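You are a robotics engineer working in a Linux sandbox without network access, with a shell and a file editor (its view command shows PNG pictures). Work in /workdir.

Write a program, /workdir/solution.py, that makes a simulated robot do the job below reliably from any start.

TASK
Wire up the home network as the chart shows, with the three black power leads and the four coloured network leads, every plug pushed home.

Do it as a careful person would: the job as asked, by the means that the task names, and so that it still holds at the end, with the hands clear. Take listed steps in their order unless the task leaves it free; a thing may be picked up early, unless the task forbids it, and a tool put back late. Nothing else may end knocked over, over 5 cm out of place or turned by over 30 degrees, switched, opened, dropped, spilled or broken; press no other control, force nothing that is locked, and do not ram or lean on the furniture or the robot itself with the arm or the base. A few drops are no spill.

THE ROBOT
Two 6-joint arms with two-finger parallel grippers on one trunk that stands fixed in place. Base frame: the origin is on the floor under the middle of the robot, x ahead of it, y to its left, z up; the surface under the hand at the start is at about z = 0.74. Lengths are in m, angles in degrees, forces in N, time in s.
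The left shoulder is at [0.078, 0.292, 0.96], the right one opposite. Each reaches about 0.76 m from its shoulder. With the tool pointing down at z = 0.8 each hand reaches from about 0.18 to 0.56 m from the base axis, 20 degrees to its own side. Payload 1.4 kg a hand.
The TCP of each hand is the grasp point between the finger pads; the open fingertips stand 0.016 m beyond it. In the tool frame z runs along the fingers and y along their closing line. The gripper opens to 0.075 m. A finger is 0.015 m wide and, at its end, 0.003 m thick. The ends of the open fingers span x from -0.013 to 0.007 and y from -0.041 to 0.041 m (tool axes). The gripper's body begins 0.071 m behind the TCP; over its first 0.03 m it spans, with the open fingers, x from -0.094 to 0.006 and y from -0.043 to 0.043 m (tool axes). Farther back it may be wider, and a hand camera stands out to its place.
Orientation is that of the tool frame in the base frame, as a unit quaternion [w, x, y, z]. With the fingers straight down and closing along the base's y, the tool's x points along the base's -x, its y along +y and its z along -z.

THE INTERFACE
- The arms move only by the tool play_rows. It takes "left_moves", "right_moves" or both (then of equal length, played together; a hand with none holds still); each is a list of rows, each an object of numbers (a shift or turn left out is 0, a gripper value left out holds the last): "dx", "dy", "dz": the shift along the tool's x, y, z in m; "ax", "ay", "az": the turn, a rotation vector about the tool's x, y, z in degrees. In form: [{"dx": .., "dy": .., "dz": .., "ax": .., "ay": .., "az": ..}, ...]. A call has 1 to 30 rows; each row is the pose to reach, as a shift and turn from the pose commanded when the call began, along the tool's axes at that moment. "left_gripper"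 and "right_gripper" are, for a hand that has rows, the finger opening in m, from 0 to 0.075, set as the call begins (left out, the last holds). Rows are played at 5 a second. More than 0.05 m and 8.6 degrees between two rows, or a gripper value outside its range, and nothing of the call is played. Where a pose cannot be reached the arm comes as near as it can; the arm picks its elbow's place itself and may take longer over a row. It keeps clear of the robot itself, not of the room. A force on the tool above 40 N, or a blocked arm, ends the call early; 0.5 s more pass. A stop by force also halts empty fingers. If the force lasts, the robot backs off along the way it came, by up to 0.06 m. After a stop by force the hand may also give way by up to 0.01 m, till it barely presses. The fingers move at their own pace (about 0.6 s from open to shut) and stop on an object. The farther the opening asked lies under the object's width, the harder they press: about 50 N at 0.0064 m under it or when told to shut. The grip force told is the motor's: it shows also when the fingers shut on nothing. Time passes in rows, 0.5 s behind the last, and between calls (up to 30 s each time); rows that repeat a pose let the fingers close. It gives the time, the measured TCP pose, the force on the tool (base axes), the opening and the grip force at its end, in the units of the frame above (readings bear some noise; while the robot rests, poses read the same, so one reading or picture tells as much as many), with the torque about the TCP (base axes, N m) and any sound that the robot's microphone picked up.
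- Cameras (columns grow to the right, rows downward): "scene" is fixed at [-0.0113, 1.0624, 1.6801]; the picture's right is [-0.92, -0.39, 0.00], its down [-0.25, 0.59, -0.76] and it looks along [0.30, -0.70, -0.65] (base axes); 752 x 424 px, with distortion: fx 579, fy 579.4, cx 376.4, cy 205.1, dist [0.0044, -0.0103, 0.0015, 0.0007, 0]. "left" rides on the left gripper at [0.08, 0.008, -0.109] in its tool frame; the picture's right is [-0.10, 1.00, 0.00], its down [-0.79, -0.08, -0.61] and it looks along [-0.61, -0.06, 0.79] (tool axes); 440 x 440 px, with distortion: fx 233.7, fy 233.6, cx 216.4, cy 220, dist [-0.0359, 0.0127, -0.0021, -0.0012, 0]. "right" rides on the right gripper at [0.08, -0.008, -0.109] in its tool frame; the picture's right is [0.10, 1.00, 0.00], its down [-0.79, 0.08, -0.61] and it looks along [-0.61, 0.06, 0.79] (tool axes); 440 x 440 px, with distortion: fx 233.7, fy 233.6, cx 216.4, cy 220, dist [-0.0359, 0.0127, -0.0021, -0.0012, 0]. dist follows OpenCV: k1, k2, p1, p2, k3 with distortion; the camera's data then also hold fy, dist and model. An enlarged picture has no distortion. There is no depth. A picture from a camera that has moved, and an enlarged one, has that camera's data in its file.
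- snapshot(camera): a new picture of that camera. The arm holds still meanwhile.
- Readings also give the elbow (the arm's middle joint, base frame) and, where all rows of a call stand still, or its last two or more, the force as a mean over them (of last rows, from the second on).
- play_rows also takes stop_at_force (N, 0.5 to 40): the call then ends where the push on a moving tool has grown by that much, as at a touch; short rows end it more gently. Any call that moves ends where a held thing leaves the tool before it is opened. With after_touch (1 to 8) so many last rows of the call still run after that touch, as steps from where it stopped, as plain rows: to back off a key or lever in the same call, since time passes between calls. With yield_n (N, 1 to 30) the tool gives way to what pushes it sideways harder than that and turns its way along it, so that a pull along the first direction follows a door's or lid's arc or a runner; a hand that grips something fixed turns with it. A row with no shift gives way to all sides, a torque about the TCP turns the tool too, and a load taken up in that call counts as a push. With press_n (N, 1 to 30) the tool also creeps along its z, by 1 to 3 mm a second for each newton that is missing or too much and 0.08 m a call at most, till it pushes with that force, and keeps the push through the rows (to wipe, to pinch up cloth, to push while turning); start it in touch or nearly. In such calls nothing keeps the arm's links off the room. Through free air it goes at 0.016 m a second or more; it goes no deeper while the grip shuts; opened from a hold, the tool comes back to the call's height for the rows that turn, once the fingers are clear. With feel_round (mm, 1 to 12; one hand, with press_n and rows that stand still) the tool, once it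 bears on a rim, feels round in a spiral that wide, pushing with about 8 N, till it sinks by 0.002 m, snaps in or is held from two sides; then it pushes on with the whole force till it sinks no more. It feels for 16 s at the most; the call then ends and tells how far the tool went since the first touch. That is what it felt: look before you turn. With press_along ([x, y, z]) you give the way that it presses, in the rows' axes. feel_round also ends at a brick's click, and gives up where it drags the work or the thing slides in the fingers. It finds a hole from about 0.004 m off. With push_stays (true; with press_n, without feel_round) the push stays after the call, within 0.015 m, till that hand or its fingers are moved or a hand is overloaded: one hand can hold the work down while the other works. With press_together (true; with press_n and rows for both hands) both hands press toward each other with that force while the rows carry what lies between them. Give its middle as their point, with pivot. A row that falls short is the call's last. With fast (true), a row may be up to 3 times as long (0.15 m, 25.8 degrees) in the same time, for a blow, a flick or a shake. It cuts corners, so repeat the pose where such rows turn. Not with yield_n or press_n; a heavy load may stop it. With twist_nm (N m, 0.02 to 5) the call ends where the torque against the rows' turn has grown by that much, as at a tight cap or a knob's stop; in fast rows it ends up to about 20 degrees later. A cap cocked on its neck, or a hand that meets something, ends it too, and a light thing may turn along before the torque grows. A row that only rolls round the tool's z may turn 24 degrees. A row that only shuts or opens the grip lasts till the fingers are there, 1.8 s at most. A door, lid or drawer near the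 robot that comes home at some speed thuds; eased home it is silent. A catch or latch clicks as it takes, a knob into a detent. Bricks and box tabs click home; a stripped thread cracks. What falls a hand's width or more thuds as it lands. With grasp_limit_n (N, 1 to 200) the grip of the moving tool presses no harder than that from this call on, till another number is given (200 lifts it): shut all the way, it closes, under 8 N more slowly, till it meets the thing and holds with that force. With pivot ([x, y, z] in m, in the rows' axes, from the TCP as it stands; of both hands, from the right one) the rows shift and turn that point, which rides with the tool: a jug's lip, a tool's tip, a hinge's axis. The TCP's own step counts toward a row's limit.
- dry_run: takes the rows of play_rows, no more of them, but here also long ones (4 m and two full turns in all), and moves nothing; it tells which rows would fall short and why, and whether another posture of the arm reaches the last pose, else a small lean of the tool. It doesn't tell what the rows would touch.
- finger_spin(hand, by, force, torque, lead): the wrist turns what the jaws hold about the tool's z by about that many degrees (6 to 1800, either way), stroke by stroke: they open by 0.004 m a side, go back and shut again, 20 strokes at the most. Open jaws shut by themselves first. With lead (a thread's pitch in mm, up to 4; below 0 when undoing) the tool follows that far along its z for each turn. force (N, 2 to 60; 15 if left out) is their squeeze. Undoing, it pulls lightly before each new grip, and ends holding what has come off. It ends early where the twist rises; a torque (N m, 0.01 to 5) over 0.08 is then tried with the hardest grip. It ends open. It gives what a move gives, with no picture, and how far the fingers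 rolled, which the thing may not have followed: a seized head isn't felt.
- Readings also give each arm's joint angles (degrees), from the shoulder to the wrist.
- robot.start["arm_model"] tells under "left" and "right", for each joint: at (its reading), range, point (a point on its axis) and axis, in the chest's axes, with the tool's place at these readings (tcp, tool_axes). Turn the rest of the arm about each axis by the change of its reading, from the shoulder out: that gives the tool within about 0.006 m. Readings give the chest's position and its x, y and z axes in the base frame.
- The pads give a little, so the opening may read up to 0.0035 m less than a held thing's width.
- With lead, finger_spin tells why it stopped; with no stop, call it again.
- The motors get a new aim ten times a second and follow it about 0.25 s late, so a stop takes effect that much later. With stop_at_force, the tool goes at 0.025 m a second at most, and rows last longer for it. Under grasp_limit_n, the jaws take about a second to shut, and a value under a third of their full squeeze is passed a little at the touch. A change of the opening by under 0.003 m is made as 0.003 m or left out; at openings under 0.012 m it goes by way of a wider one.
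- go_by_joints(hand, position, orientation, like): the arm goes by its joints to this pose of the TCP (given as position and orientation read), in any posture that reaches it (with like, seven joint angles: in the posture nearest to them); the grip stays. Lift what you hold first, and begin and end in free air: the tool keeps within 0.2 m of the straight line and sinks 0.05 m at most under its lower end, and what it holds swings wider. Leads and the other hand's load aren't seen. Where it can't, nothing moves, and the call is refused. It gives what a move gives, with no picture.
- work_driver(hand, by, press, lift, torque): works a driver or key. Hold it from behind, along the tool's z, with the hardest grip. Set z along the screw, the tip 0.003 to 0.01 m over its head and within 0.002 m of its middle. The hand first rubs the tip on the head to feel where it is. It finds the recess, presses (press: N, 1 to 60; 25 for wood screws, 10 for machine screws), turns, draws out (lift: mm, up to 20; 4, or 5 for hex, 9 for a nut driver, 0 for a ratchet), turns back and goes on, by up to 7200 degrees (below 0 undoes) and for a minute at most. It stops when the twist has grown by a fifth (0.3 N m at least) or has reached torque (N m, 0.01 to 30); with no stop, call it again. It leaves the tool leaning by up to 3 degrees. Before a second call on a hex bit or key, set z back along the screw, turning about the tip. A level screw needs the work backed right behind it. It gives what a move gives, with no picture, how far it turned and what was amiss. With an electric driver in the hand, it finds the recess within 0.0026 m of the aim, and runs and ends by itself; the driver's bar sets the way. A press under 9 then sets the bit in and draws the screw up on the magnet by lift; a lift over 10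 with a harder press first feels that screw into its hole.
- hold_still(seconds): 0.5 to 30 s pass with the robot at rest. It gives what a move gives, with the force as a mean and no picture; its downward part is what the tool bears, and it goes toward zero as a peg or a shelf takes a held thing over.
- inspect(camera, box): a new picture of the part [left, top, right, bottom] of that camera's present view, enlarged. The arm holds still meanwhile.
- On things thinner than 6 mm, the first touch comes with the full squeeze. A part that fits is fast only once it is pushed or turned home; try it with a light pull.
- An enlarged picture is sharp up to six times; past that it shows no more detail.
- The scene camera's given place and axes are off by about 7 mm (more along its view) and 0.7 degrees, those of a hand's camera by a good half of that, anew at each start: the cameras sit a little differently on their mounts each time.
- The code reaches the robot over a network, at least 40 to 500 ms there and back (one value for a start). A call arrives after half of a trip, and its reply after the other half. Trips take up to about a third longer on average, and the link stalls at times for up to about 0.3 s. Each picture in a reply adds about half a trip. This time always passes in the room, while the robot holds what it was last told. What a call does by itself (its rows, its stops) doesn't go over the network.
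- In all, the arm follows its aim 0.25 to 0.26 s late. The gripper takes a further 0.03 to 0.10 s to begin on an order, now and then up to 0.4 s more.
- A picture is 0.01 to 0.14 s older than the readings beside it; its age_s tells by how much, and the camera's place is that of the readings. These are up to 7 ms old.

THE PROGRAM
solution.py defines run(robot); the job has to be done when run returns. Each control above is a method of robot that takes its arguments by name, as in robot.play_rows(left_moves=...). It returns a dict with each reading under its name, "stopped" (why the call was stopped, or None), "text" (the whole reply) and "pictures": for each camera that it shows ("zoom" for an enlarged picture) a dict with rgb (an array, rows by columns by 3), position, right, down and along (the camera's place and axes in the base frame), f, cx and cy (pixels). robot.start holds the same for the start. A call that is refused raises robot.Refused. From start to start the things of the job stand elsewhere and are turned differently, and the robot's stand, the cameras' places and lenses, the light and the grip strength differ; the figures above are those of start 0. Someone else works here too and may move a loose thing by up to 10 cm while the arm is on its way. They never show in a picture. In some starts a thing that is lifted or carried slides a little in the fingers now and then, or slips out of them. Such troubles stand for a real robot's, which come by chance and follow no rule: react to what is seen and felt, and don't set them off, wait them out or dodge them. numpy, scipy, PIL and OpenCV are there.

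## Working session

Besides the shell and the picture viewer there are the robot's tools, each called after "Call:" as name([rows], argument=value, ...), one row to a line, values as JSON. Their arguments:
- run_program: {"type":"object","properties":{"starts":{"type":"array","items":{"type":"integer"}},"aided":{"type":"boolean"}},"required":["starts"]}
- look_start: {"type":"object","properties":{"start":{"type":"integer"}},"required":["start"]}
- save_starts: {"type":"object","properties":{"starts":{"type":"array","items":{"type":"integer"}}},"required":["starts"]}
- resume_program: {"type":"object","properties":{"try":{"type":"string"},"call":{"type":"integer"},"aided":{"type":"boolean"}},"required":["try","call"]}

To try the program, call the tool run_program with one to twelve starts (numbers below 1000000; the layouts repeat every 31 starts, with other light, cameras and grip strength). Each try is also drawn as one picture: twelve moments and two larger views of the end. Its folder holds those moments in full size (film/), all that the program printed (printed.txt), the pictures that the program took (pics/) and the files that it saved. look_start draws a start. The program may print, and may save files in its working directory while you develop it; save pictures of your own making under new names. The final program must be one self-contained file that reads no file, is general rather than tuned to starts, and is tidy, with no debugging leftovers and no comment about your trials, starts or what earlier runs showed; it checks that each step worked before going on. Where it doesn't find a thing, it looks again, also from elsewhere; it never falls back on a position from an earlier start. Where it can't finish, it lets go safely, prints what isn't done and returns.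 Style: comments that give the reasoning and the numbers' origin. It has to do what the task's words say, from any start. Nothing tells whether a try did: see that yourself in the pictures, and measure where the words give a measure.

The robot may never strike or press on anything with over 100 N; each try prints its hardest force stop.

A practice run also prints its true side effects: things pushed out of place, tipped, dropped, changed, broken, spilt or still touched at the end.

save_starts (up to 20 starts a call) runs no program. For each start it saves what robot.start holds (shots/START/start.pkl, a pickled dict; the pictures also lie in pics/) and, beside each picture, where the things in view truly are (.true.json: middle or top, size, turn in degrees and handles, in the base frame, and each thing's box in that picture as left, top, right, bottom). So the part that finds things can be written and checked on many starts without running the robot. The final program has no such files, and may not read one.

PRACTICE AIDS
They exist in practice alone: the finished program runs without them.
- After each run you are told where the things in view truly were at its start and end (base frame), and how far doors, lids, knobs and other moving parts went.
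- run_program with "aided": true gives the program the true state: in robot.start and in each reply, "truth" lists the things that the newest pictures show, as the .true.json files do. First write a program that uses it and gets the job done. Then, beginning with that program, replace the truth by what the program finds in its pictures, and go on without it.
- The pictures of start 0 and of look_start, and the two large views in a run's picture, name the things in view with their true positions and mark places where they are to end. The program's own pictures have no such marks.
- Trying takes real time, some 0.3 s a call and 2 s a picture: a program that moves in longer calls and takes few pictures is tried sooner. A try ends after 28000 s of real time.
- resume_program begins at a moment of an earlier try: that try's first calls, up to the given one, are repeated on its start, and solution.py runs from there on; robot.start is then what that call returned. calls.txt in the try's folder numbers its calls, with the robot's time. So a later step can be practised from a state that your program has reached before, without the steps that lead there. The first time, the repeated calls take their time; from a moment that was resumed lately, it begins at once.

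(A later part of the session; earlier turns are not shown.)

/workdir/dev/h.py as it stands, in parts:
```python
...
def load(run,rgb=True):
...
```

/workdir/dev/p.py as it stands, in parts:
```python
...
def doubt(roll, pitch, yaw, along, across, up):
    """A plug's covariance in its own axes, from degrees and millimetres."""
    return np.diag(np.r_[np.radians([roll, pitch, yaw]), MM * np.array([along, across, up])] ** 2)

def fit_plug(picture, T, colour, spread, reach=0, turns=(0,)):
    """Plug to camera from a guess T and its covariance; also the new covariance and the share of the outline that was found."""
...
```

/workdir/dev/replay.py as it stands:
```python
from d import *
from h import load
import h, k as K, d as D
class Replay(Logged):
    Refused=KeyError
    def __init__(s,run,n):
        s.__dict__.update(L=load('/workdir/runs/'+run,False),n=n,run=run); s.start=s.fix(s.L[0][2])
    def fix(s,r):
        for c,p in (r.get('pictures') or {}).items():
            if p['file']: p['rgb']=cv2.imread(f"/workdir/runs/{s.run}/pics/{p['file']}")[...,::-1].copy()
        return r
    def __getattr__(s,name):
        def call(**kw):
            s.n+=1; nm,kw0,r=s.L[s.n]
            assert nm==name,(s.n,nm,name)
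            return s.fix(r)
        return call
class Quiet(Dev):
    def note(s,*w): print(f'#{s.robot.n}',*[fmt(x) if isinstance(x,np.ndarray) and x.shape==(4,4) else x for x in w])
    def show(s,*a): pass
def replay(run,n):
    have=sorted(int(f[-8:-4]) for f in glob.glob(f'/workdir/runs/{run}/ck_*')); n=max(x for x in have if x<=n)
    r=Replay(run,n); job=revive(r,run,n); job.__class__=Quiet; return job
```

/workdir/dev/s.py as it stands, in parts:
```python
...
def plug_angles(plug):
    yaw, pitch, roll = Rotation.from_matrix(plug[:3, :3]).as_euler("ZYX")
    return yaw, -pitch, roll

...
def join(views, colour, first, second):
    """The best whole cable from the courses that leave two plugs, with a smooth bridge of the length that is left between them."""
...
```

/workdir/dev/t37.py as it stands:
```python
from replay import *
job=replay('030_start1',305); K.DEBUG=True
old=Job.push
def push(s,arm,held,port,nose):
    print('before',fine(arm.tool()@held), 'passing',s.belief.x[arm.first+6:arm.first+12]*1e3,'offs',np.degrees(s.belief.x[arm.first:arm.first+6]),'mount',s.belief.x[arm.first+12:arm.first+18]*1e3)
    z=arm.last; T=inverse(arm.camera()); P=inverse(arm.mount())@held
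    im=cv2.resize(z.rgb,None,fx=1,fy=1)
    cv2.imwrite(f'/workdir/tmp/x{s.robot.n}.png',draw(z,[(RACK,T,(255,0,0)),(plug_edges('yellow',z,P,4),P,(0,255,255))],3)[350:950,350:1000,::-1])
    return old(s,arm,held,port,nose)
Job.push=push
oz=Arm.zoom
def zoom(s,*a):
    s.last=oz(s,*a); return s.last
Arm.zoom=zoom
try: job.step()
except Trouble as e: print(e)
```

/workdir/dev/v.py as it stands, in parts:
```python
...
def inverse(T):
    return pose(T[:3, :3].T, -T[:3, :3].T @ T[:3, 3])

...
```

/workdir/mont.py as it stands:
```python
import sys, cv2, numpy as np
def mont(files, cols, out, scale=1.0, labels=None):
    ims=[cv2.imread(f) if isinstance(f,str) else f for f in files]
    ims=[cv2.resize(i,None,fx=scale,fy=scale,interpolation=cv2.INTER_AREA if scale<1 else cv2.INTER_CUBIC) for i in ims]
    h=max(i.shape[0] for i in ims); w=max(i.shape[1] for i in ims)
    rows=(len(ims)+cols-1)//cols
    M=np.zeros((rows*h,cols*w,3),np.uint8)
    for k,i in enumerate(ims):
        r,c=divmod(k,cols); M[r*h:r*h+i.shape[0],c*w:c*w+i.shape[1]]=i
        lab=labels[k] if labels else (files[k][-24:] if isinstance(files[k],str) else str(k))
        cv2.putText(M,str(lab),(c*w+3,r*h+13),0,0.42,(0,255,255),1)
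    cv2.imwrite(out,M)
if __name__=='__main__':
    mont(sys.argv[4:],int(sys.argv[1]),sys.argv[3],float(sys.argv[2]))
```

View /workdir/tmp/a.png

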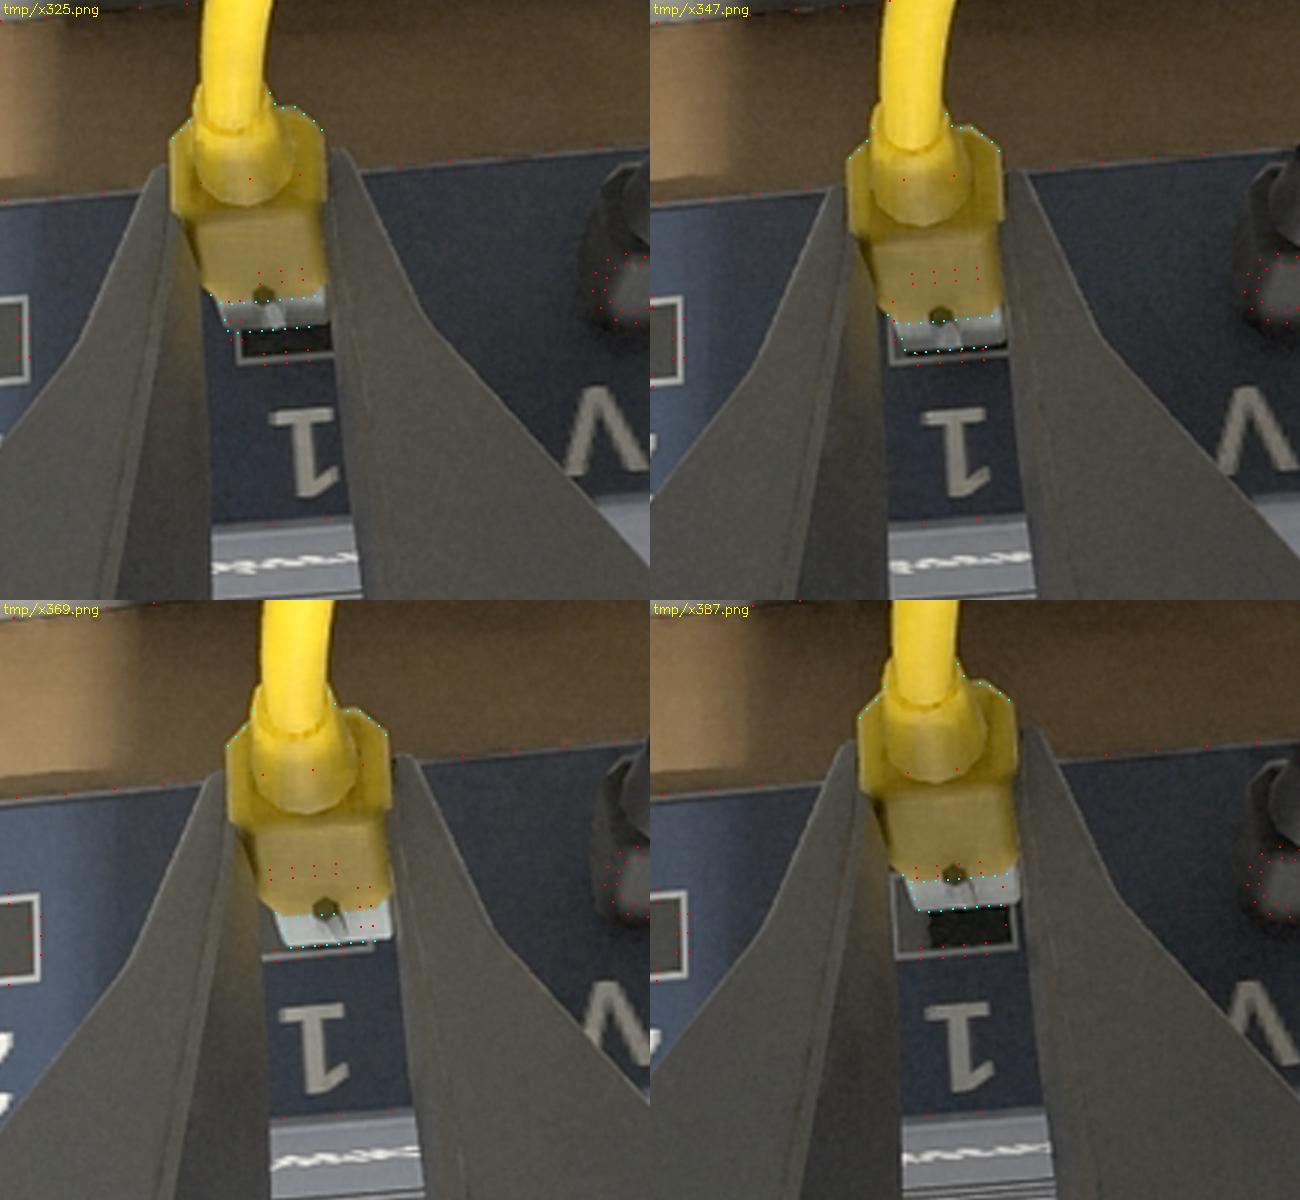

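```bash
cd /workdir/dev
cat > t38.py <<'E'
from d import *
import p as P
fs=sorted(glob.glob('/workdir/runs/0[23]*/held_*.pkl'))
print(len(fs))
old=P.plug_edges
def nonose(colour,picture,T,spacing=2.5):
    e=old(colour,picture,T,spacing)
    return e if colour=='black' else e[e.weight==1]
P.plug_edges=nonose
rows=[]
for f in fs:
    pic,T,colour,spread,mount=pickle.load(open(f,'rb'))
    fit=fit_plug(pic,T,colour,spread+doubt(0.5,2,0.5,0.7,0.3,0.7),3*MM)
    d=inverse(T)@fit[0]; a=np.degrees(plug_angles(d))
    rows.append((f,colour=='black',fit[2],a[1],*(d[:3,3]*1e3)))
pickle.dump(rows,open('/workdir/tmp/held.pkl','wb'))
for b in (0,1):
    A=np.array([r[2:] for r in rows if r[1]==b]); print(b,len(A)); print(np.percentile(A,[1,5,25,50,75,95,99],axis=0).T)
for r in rows:
    if r[2]<0.78 or abs(r[3])>3: print(r[0][14:],r[1],np.round(r[2:],2))
E
python t38.py
```

```text
364
0 220
[[ 0.51  0.77  0.9   0.91  0.93  0.96  1.  ]
 [-1.14 -0.12  0.47  0.98  1.41  1.94  2.34]
 [-1.41 -0.68  0.25  0.5   0.99  1.87  2.33]
 [-0.44 -0.15 -0.02  0.04  0.12  0.27  0.44]
 [-0.81 -0.56 -0.11  0.21  0.52  1.11  1.38]]
1 144
[[ 0.15  0.3   0.93  0.98  1.    1.    1.  ]
 [-3.02 -2.09 -0.03  0.44  1.05  1.76  3.32]
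 [-2.99 -0.76  0.2   0.65  1.11  2.34  4.25]
 [-0.37 -0.17  0.03  0.17  0.27  0.42  0.63]
 [-1.99 -0.66 -0.1   0.18  0.46  1.26  1.7 ]]
027_start18/held_0701.pkl False [0.47 3.52 0.44 0.09 1.38]
027_start18/held_0703.pkl False [0.43 0.81 0.25 0.02 0.49]
027_start18/held_0705.pkl False [ 0.5   1.91  2.71 -1.09  0.88]
027_start18/held_0812.pkl False [ 0.67 -8.4  -1.43 -0.45 -2.22]
027_start27/held_0467.pkl True [0.71 0.41 0.65 0.05 0.15]
027_start27/held_0506.pkl True [ 0.43 -0.6   1.39 -0.01  0.49]
027_start27/held_0508.pkl True [ 0.53 -1.01  1.44 -0.02  0.3 ]
027_start27/held_0510.pkl True [ 0.13  0.88  0.52 -0.3   0.19]
027_start27/held_0554.pkl True [ 0.62  0.63 -0.3   0.04 -0.09]
027_start28/held_0602.pkl True [ 0.68 -2.51  4.16  0.09  1.58]
027_start28/held_0615.pkl True [ 0.56 -2.02  0.57 -0.35 -1.55]
027_start28/held_0617.pkl True [ 0.29 -0.65  0.31 -0.15  0.18]
027_start28/held_0619.pkl True [0.17 0.09 0.2  0.04 0.48]
027_start28/held_1164.pkl False [ 0.77  0.62  0.83 -0.14  0.52]
027_start28/held_1581.pkl True [ 0.52 -0.92  0.05  0.28 -0.53]
027_start28/held_1598.pkl True [ 0.45  0.41 -0.5  -0.09 -2.45]
027_start28/held_1616.pkl True [ 0.22 -0.29 -0.77  0.03  0.24]
027_start28/held_2414.pkl True [ 0.3   1.69 -3.   -0.04 -0.86]
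027_start28/held_2416.pkl True [ 0.31  0.14 -1.32  0.01 -0.47]
027_start28/held_2418.pkl True [ 0.21  4.65 -0.02  1.06 -0.13]
027_start28/held_2490.pkl True [ 0.31 -3.42 -4.44 -1.26  0.36]
027_start9/held_0284.pkl True [ 0.23 -0.69  2.6  -0.26  0.88]
027_start9/held_0286.pkl True [ 0.11 -1.15 -0.52 -0.17 -0.75]
027_start9/held_0288.pkl True [ 0.33 -3.13 -2.98  0.13 -2.31]
027_start9/held_0333.pkl True [ 0.71  0.58  0.72 -0.21  0.38]
027_start9/held_0567.pkl False [ 0.71 -0.06  0.51  0.12  0.11]
027_start9/held_0885.pkl True [ 0.75  0.35  0.25  0.5  -0.17]
028_start30/held_1292.pkl False [0.77 0.04 0.88 0.36 0.25]
030_start10/held_0294.pkl True [ 0.5  -2.47  0.9   0.15 -0.31]
030_start12/held_0918.pkl False [ 0.53  0.55  0.2  -0.25  0.27]
030_start13/held_0761.pkl True [ 0.95  3.97 -1.21  0.23 -0.07]
030_start3/held_0382.pkl False [0.69 1.88 1.   0.05 1.12]
030_start3/held_0556.pkl False [ 0.59 -1.13  2.29 -0.36  0.64]
030_start3/held_0558.pkl False [ 0.61 -1.15  2.31 -0.39  0.64]
030_start3/held_0560.pkl False [ 0.67 -0.79  2.33 -0.2   0.74]
030_start7/held_0605.pkl True [0.67 1.85 0.51 0.41 0.61]
```

```bash
cd /workdir; rm -f tmp/a.png; python mont.py 4 0.75 tmp/a.png runs/027_start18/plug_0701.jpg runs/027_start18/plug_0812.jpg runs/030_start12/plug_0918.jpg runs/030_start3/plug_0382.jpg runs/030_start3/plug_0556.jpg runs/027_start27/plug_0506.jpg runs/027_start27/plug_0554.jpg runs/027_start9/plug_0284.jpg runs/030_start10/plug_0294.jpg runs/030_start7/plug_0605.jpg runs/027_start28/plug_0615.jpg runs/030_start13/plug_0761.jpg
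```

```text
(no output)
```

View /workdir/tmp/a.png

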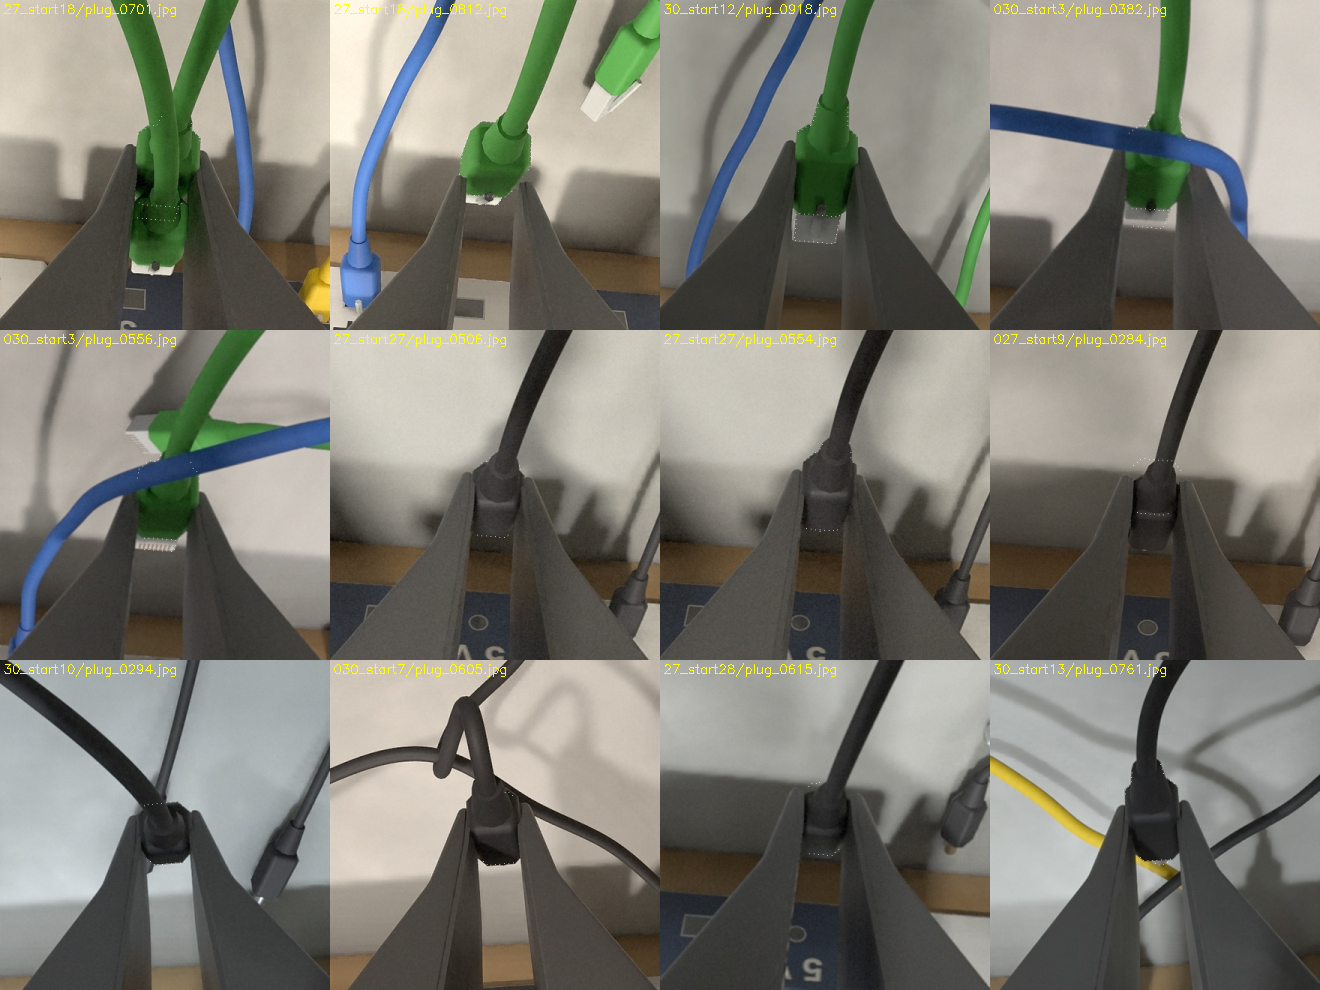

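```bash
cd /workdir/dev
cat > t39.py <<'E'
import re,glob,numpy as np
np.set_printoptions(suppress=True,precision=2,linewidth=200)
R=[]
for f in sorted(glob.glob('/workdir/runs/0[23]*/notes.txt')):
    if int(f[14:17])<25: continue
    prev=None
    for l in open(f):
        m=re.match(r'#\d+ PLAN (\w+) (\w+ \w+) (\w+) \S+ \((\S+)\|(\S+)\) other \((\S+)\|(\S+)\)',l)
        if m:
            p=[float(v) for v in m[4].split(',')]+[float(m[5].split(',')[0])]; o=[float(v) for v in m[6].split(',')]+[float(m[7].split(',')[0])]
            if o[2]==45 and p[2]<12 and prev and prev[0]==m[1]:
                s=np.sign(p[1]-o[1]); fresh=prev[2][2]<20
                R.append((p[0],abs(p[1]-o[1]),s*p[3],m[1]=='black',fresh,*( (prev[2][0],s*(prev[2][1]-o[1]),prev[1][0]) if fresh else (0,0,0))))
            prev=(m[1],p,o)
R=np.array(R); R=R[(abs(R[:,2])<100)]
A=np.c_[np.ones(len(R)),R[:,0],R[:,1]]
w=np.ones(len(R))
for i in range(10):
    c=np.linalg.lstsq(A*w[:,None],R[:,2]*w,rcond=None)[0]; e=R[:,2]-A@c; w=1/np.sqrt(1+(e/12)**2)
print(len(R),c,np.percentile(abs(e),[50,80,95]))
F=R[R[:,4]==1]; F=F[np.argsort(F[:,6])]
print('before d,X, firstX -> after X,d,yaw'); 
print('; '.join(f"{'k' if r[3] else 'n'} {r[6]:.0f},{r[5]:.0f}>{r[1]:.0f},{r[0]:.0f}|{r[2]:.0f}" for r in F))
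E
python t39.py
```

```text
266 [-25.52  -0.52   0.21] [ 8.4  19.65 46.41]
before d,X, firstX -> after X,d,yaw
n -58,-72>15,-21|44; n -0,-97>0,-13|-0; k 2,-64>3,-42|-28; n 5,-91>8,-9|-21; n 9,-122>57,-29|11; n 10,-91>5,-11|28; n 10,-94>28,-12|-7; n 12,-94>15,-20|39; k 12,-60>13,-61|-42; n 15,-44>70,-33|17; k 19,-41>18,-39|-20; k 20,-80>32,-58|-1; k 21,-85>35,-61|12; n 21,-70>41,-17|2; n 22,-109>59,-28|12; n 22,-69>42,-18|2; k 24,-46>23,-39|-23; k 24,-83>39,-61|9; n 24,-91>57,-29|9; k 28,-69>33,-53|-3; n 29,-35>26,-21|38; n 34,-94>62,-28|11; k 35,-96>53,-76|39; n 36,-67>57,-26|13; k 36,-73>44,-62|11; n 36,-88>51,-56|78; k 36,-74>46,-63|14; k 36,-76>45,-67|16; k 36,-76>44,-69|17; k 37,-81>50,-65|16; n 37,-82>67,-34|18; k 37,-43>37,-44|-3; n 38,-69>71,-32|17; n 38,-95>87,-43|24; k 39,-41>38,-43|-2; k 39,-80>47,-66|16; n 39,-106>94,-46|28; n 40,-100>73,-34|17; k 41,-68>45,-61|10; n 41,-100>76,-43|21; k 41,-48>40,-47|1; n 50,-44>77,-43|25; n 50,-44>56,-24|9; k 51,-79>62,-77|15; k 54,-28>55,-29|-12; k 56,-66>56,-60|4; k 56,-39>58,-37|-9; n 57,-118>92,-79|43; k 57,-34>55,-28|-9; n 58,-117>90,-80|42; n 60,-107>93,-76|44; k 60,-88>66,-75|27; k 62,-63>66,-58|16; k 63,-77>62,-78|2; k 63,-32>63,-28|-10; k 65,-38>66,-33|-2; n 66,-66>81,-48|31; n 66,-77>84,-60|35; n 69,-77>87,-68|40; k 74,-51>75,-46|8; n 76,-28>82,-101|47; n 77,-43>78,-38|22; k 78,-78>80,-75|30; n 79,-34>79,-101|43; k 80,-42>80,-46|-11; k 80,-40>80,-39|-11; k 80,-120>82,-118|25; k 81,-39>80,-39|6; n 82,-77>89,-67|38; k 83,-10>84,-16|5; k 84,-77>84,-75|11; k 85,-66>92,-61|23; k 85,-43>86,-37|-14; n 86,-86>96,-77|45; n 86,-55>93,-70|39; k 87,-43>87,-41|11; k 87,-36>89,-32|7; k 88,-77>92,-73|31; k 88,-40>87,-38|9; k 89,-32>88,-33|-3; k 91,-40>92,-16|-7; n 91,-81>98,-77|45; n 94,-89>101,-84|47; k 95,-46>95,-47|22; k 96,-46>95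,-49|23; k 96,-46>95,-48|23; n 99,-90>104,-85|47; n 101,-75>101,-69|20; n 103,-70>104,-70|2; k 105,-50>113,-40|19; n 105,-61>107,-51|39; k 106,-75>109,-71|33; k 106,-60>108,-56|28; n 106,-62>101,-77|43; k 107,-139>115,-139|66; k 107,-139>114,-140|67; n 107,-74>102,-98|52; k 108,-138>115,-135|67; n 110,-60>155,-101|53; n 110,-79>99,-90|49; n 110,-141>113,-127|67; k 113,-135>120,-135|66; n 113,-82>111,-77|44; n 114,-109>115,-98|51; n 116,-46>105,-62|37; n 116,-45>112,-129|72; n 117,-141>116,-130|70; n 117,-158>122,-151|60; n 117,-46>115,-13|10; n 121,-76>110,-87|49; n 121,-79>112,-89|50; k 122,-76>123,-75|42; k 122,-43>122,-39|23; k 124,-42>127,-36|22; k 124,-128>127,-124|67; n 125,-67>133,-44|26; k 127,-50>129,-48|27; n 130,-187>136,-191|84; n 131,-90>123,-98|55; n 131,-188>158,-184|80; n 134,-37>111,-105|57; n 134,-135>132,-127|68; n 141,-98>129,-101|58; n 143,-118>136,-110|62; n 148,-102>134,-107|61; n 155,-30>109,-126|66; n 155,-65>127,-98|56; n 156,-84>142,-88|-33; n 157,-110>142,-114|64; k 158,-90>165,-91|51; n 159,-104>154,-100|50; n 165,-35>112,-123|66; n 166,-82>146,-91|56; n 168,-103>144,-118|66; k 168,-60>172,-58|44; n 170,-52>136,-84|48; k 173,-38>167,-9|-6; n 175,-76>120,-131|69; k 179,-50>170,-15|15; n 185,-95>155,-105|59; k 186,-48>181,-18|17; k 186,-46>192,-12|8; n 186,-95>154,-111|66; n 186,-97>157,-111|65; k 190,-79>208,-90|37; n 192,-24>115,-137|72; n 215,-70>139,-140|74; n 220,-15>133,-137|51; n 221,-28>135,-134|72; n 259,-119>214,-143|80
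```

```bash
cd /workdir; grep -H 'port router 12V\|port switch 5V' runs/028_*/notes.txt runs/030_*/notes.txt runs/027_*/notes.txt | sed 's/runs\///; s/\/notes.txt//' | awk '{print $1,$3,$(NF-2),$NF}' | tr '\n' ';'; rm -f tmp/a.png; f() { n=$(grep 'port router 12V' runs/$1/notes.txt | sed -n $2p | cut -d' ' -f1 | tr -d '#'); printf "runs/$1/plug_%04d.jpg " $n; }; python mont.py 4 0.75 tmp/a.png $(f 028_start30 1; f 028_start30 2; f 028_start30 3; f 030_start0 1; f 030_start2 1; f 030_start4 1; f 030_start7 1; f 030_start10 1)
```

```text
028_start30:#644 router 0.08 0.58;028_start30:#656 switch 0.31 0.14;028_start30:#1630 router 0.11 0.62;028_start30:#1645 switch 0.35 0.2;030_start0:#798 router 0.61 0.28;030_start0:#816 switch 0.47 0.23;030_start10:#899 switch 0.52 0.25;030_start10:#918 router 0.63 0.23;030_start11:#957 switch 0.51 0.14;030_start11:#976 router 0.61 0.36;030_start12:#1131 switch 0.5 0.23;030_start12:#1150 router 0.58 0.27;030_start13:#788 router 0.62 0.11;030_start13:#807 switch 0.67 0.32;030_start14:#819 switch 0.5 0.23;030_start14:#838 router 0.54 0.15;030_start2:#830 router 0.61 0.21;030_start2:#848 switch 0.47 0.27;030_start4:#851 switch 0.66 0.16;030_start4:#870 router 0.51 0.22;030_start7:#828 router 0.62 0.29;030_start7:#846 switch 0.48 0.17;030_start8:#800 router 0.48 0.12;030_start8:#819 switch 0.51 0.29;027_start18:#883 switch 0.59 0.27;027_start18:#902 router 0.62 0.21;027_start25:#812 router 0.55 0.19;027_start25:#831 switch 0.48 0.23;027_start27:#760 switch 0.63 0.19;027_start27:#779 router 0.63 0.27;027_start28:#1015 router 0.35 0.25;027_start28:#1028 switch 0.5 0.24;027_start28:#1726 router 0.1 0.54;027_start28:#1739 switch 0.47 0.2;027_start28:#2153 switch 0.5 0.3;027_start28:#2169 router 0.1 0.5;027_start28:#2356 switch 0.45 0.23;027_start28:#2369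 router 0.09 0.5;027_start5:#769 switch 0.5 0.31;027_start5:#788 router 0.49 0.16;027_start9:#1039 router 0.58 0.17;027_start9:#1058 switch 0.45 0.21;[ WARN:0@0.021] global loadsave.cpp:275 findDecoder imread_('runs/028_start30/plug_0000.jpg'): can't open/read file: check file path/integrity
Traceback (most recent call last):
  File "/workdir/mont.py", line 14, in <module>
    mont(sys.argv[4:],int(sys.argv[1]),sys.argv[3],float(sys.argv[2]))
    ~~~~^^^^^^^^^^^^^^^^^^^^^^^^^^^^^^^^^^^^^^^^^^^^^^^^^^^^^^^^^^^^^^
  File "/workdir/mont.py", line 4, in mont
    ims=[cv2.resize(i,None,fx=scale,fy=scale,interpolation=cv2.INTER_AREA if scale<1 else cv2.INTER_CUBIC) for i in ims]
         ~~~~~~~~~~^^^^^^^^^^^^^^^^^^^^^^^^^^^^^^^^^^^^^^^^^^^^^^^^^^^^^^^^^^^^^^^^^^^^^^^^^^^^^^^^^^^^^^^
cv2.error: OpenCV(4.12.0) /io/opencv/modules/imgproc/src/resize.cpp:4208: error: (-215:Assertion failed) !ssize.empty() in function 'resize'
```

View /workdir/tmp/a.png

```text
The path /workdir/tmp/a.png does not exist. Please provide a valid path.
```

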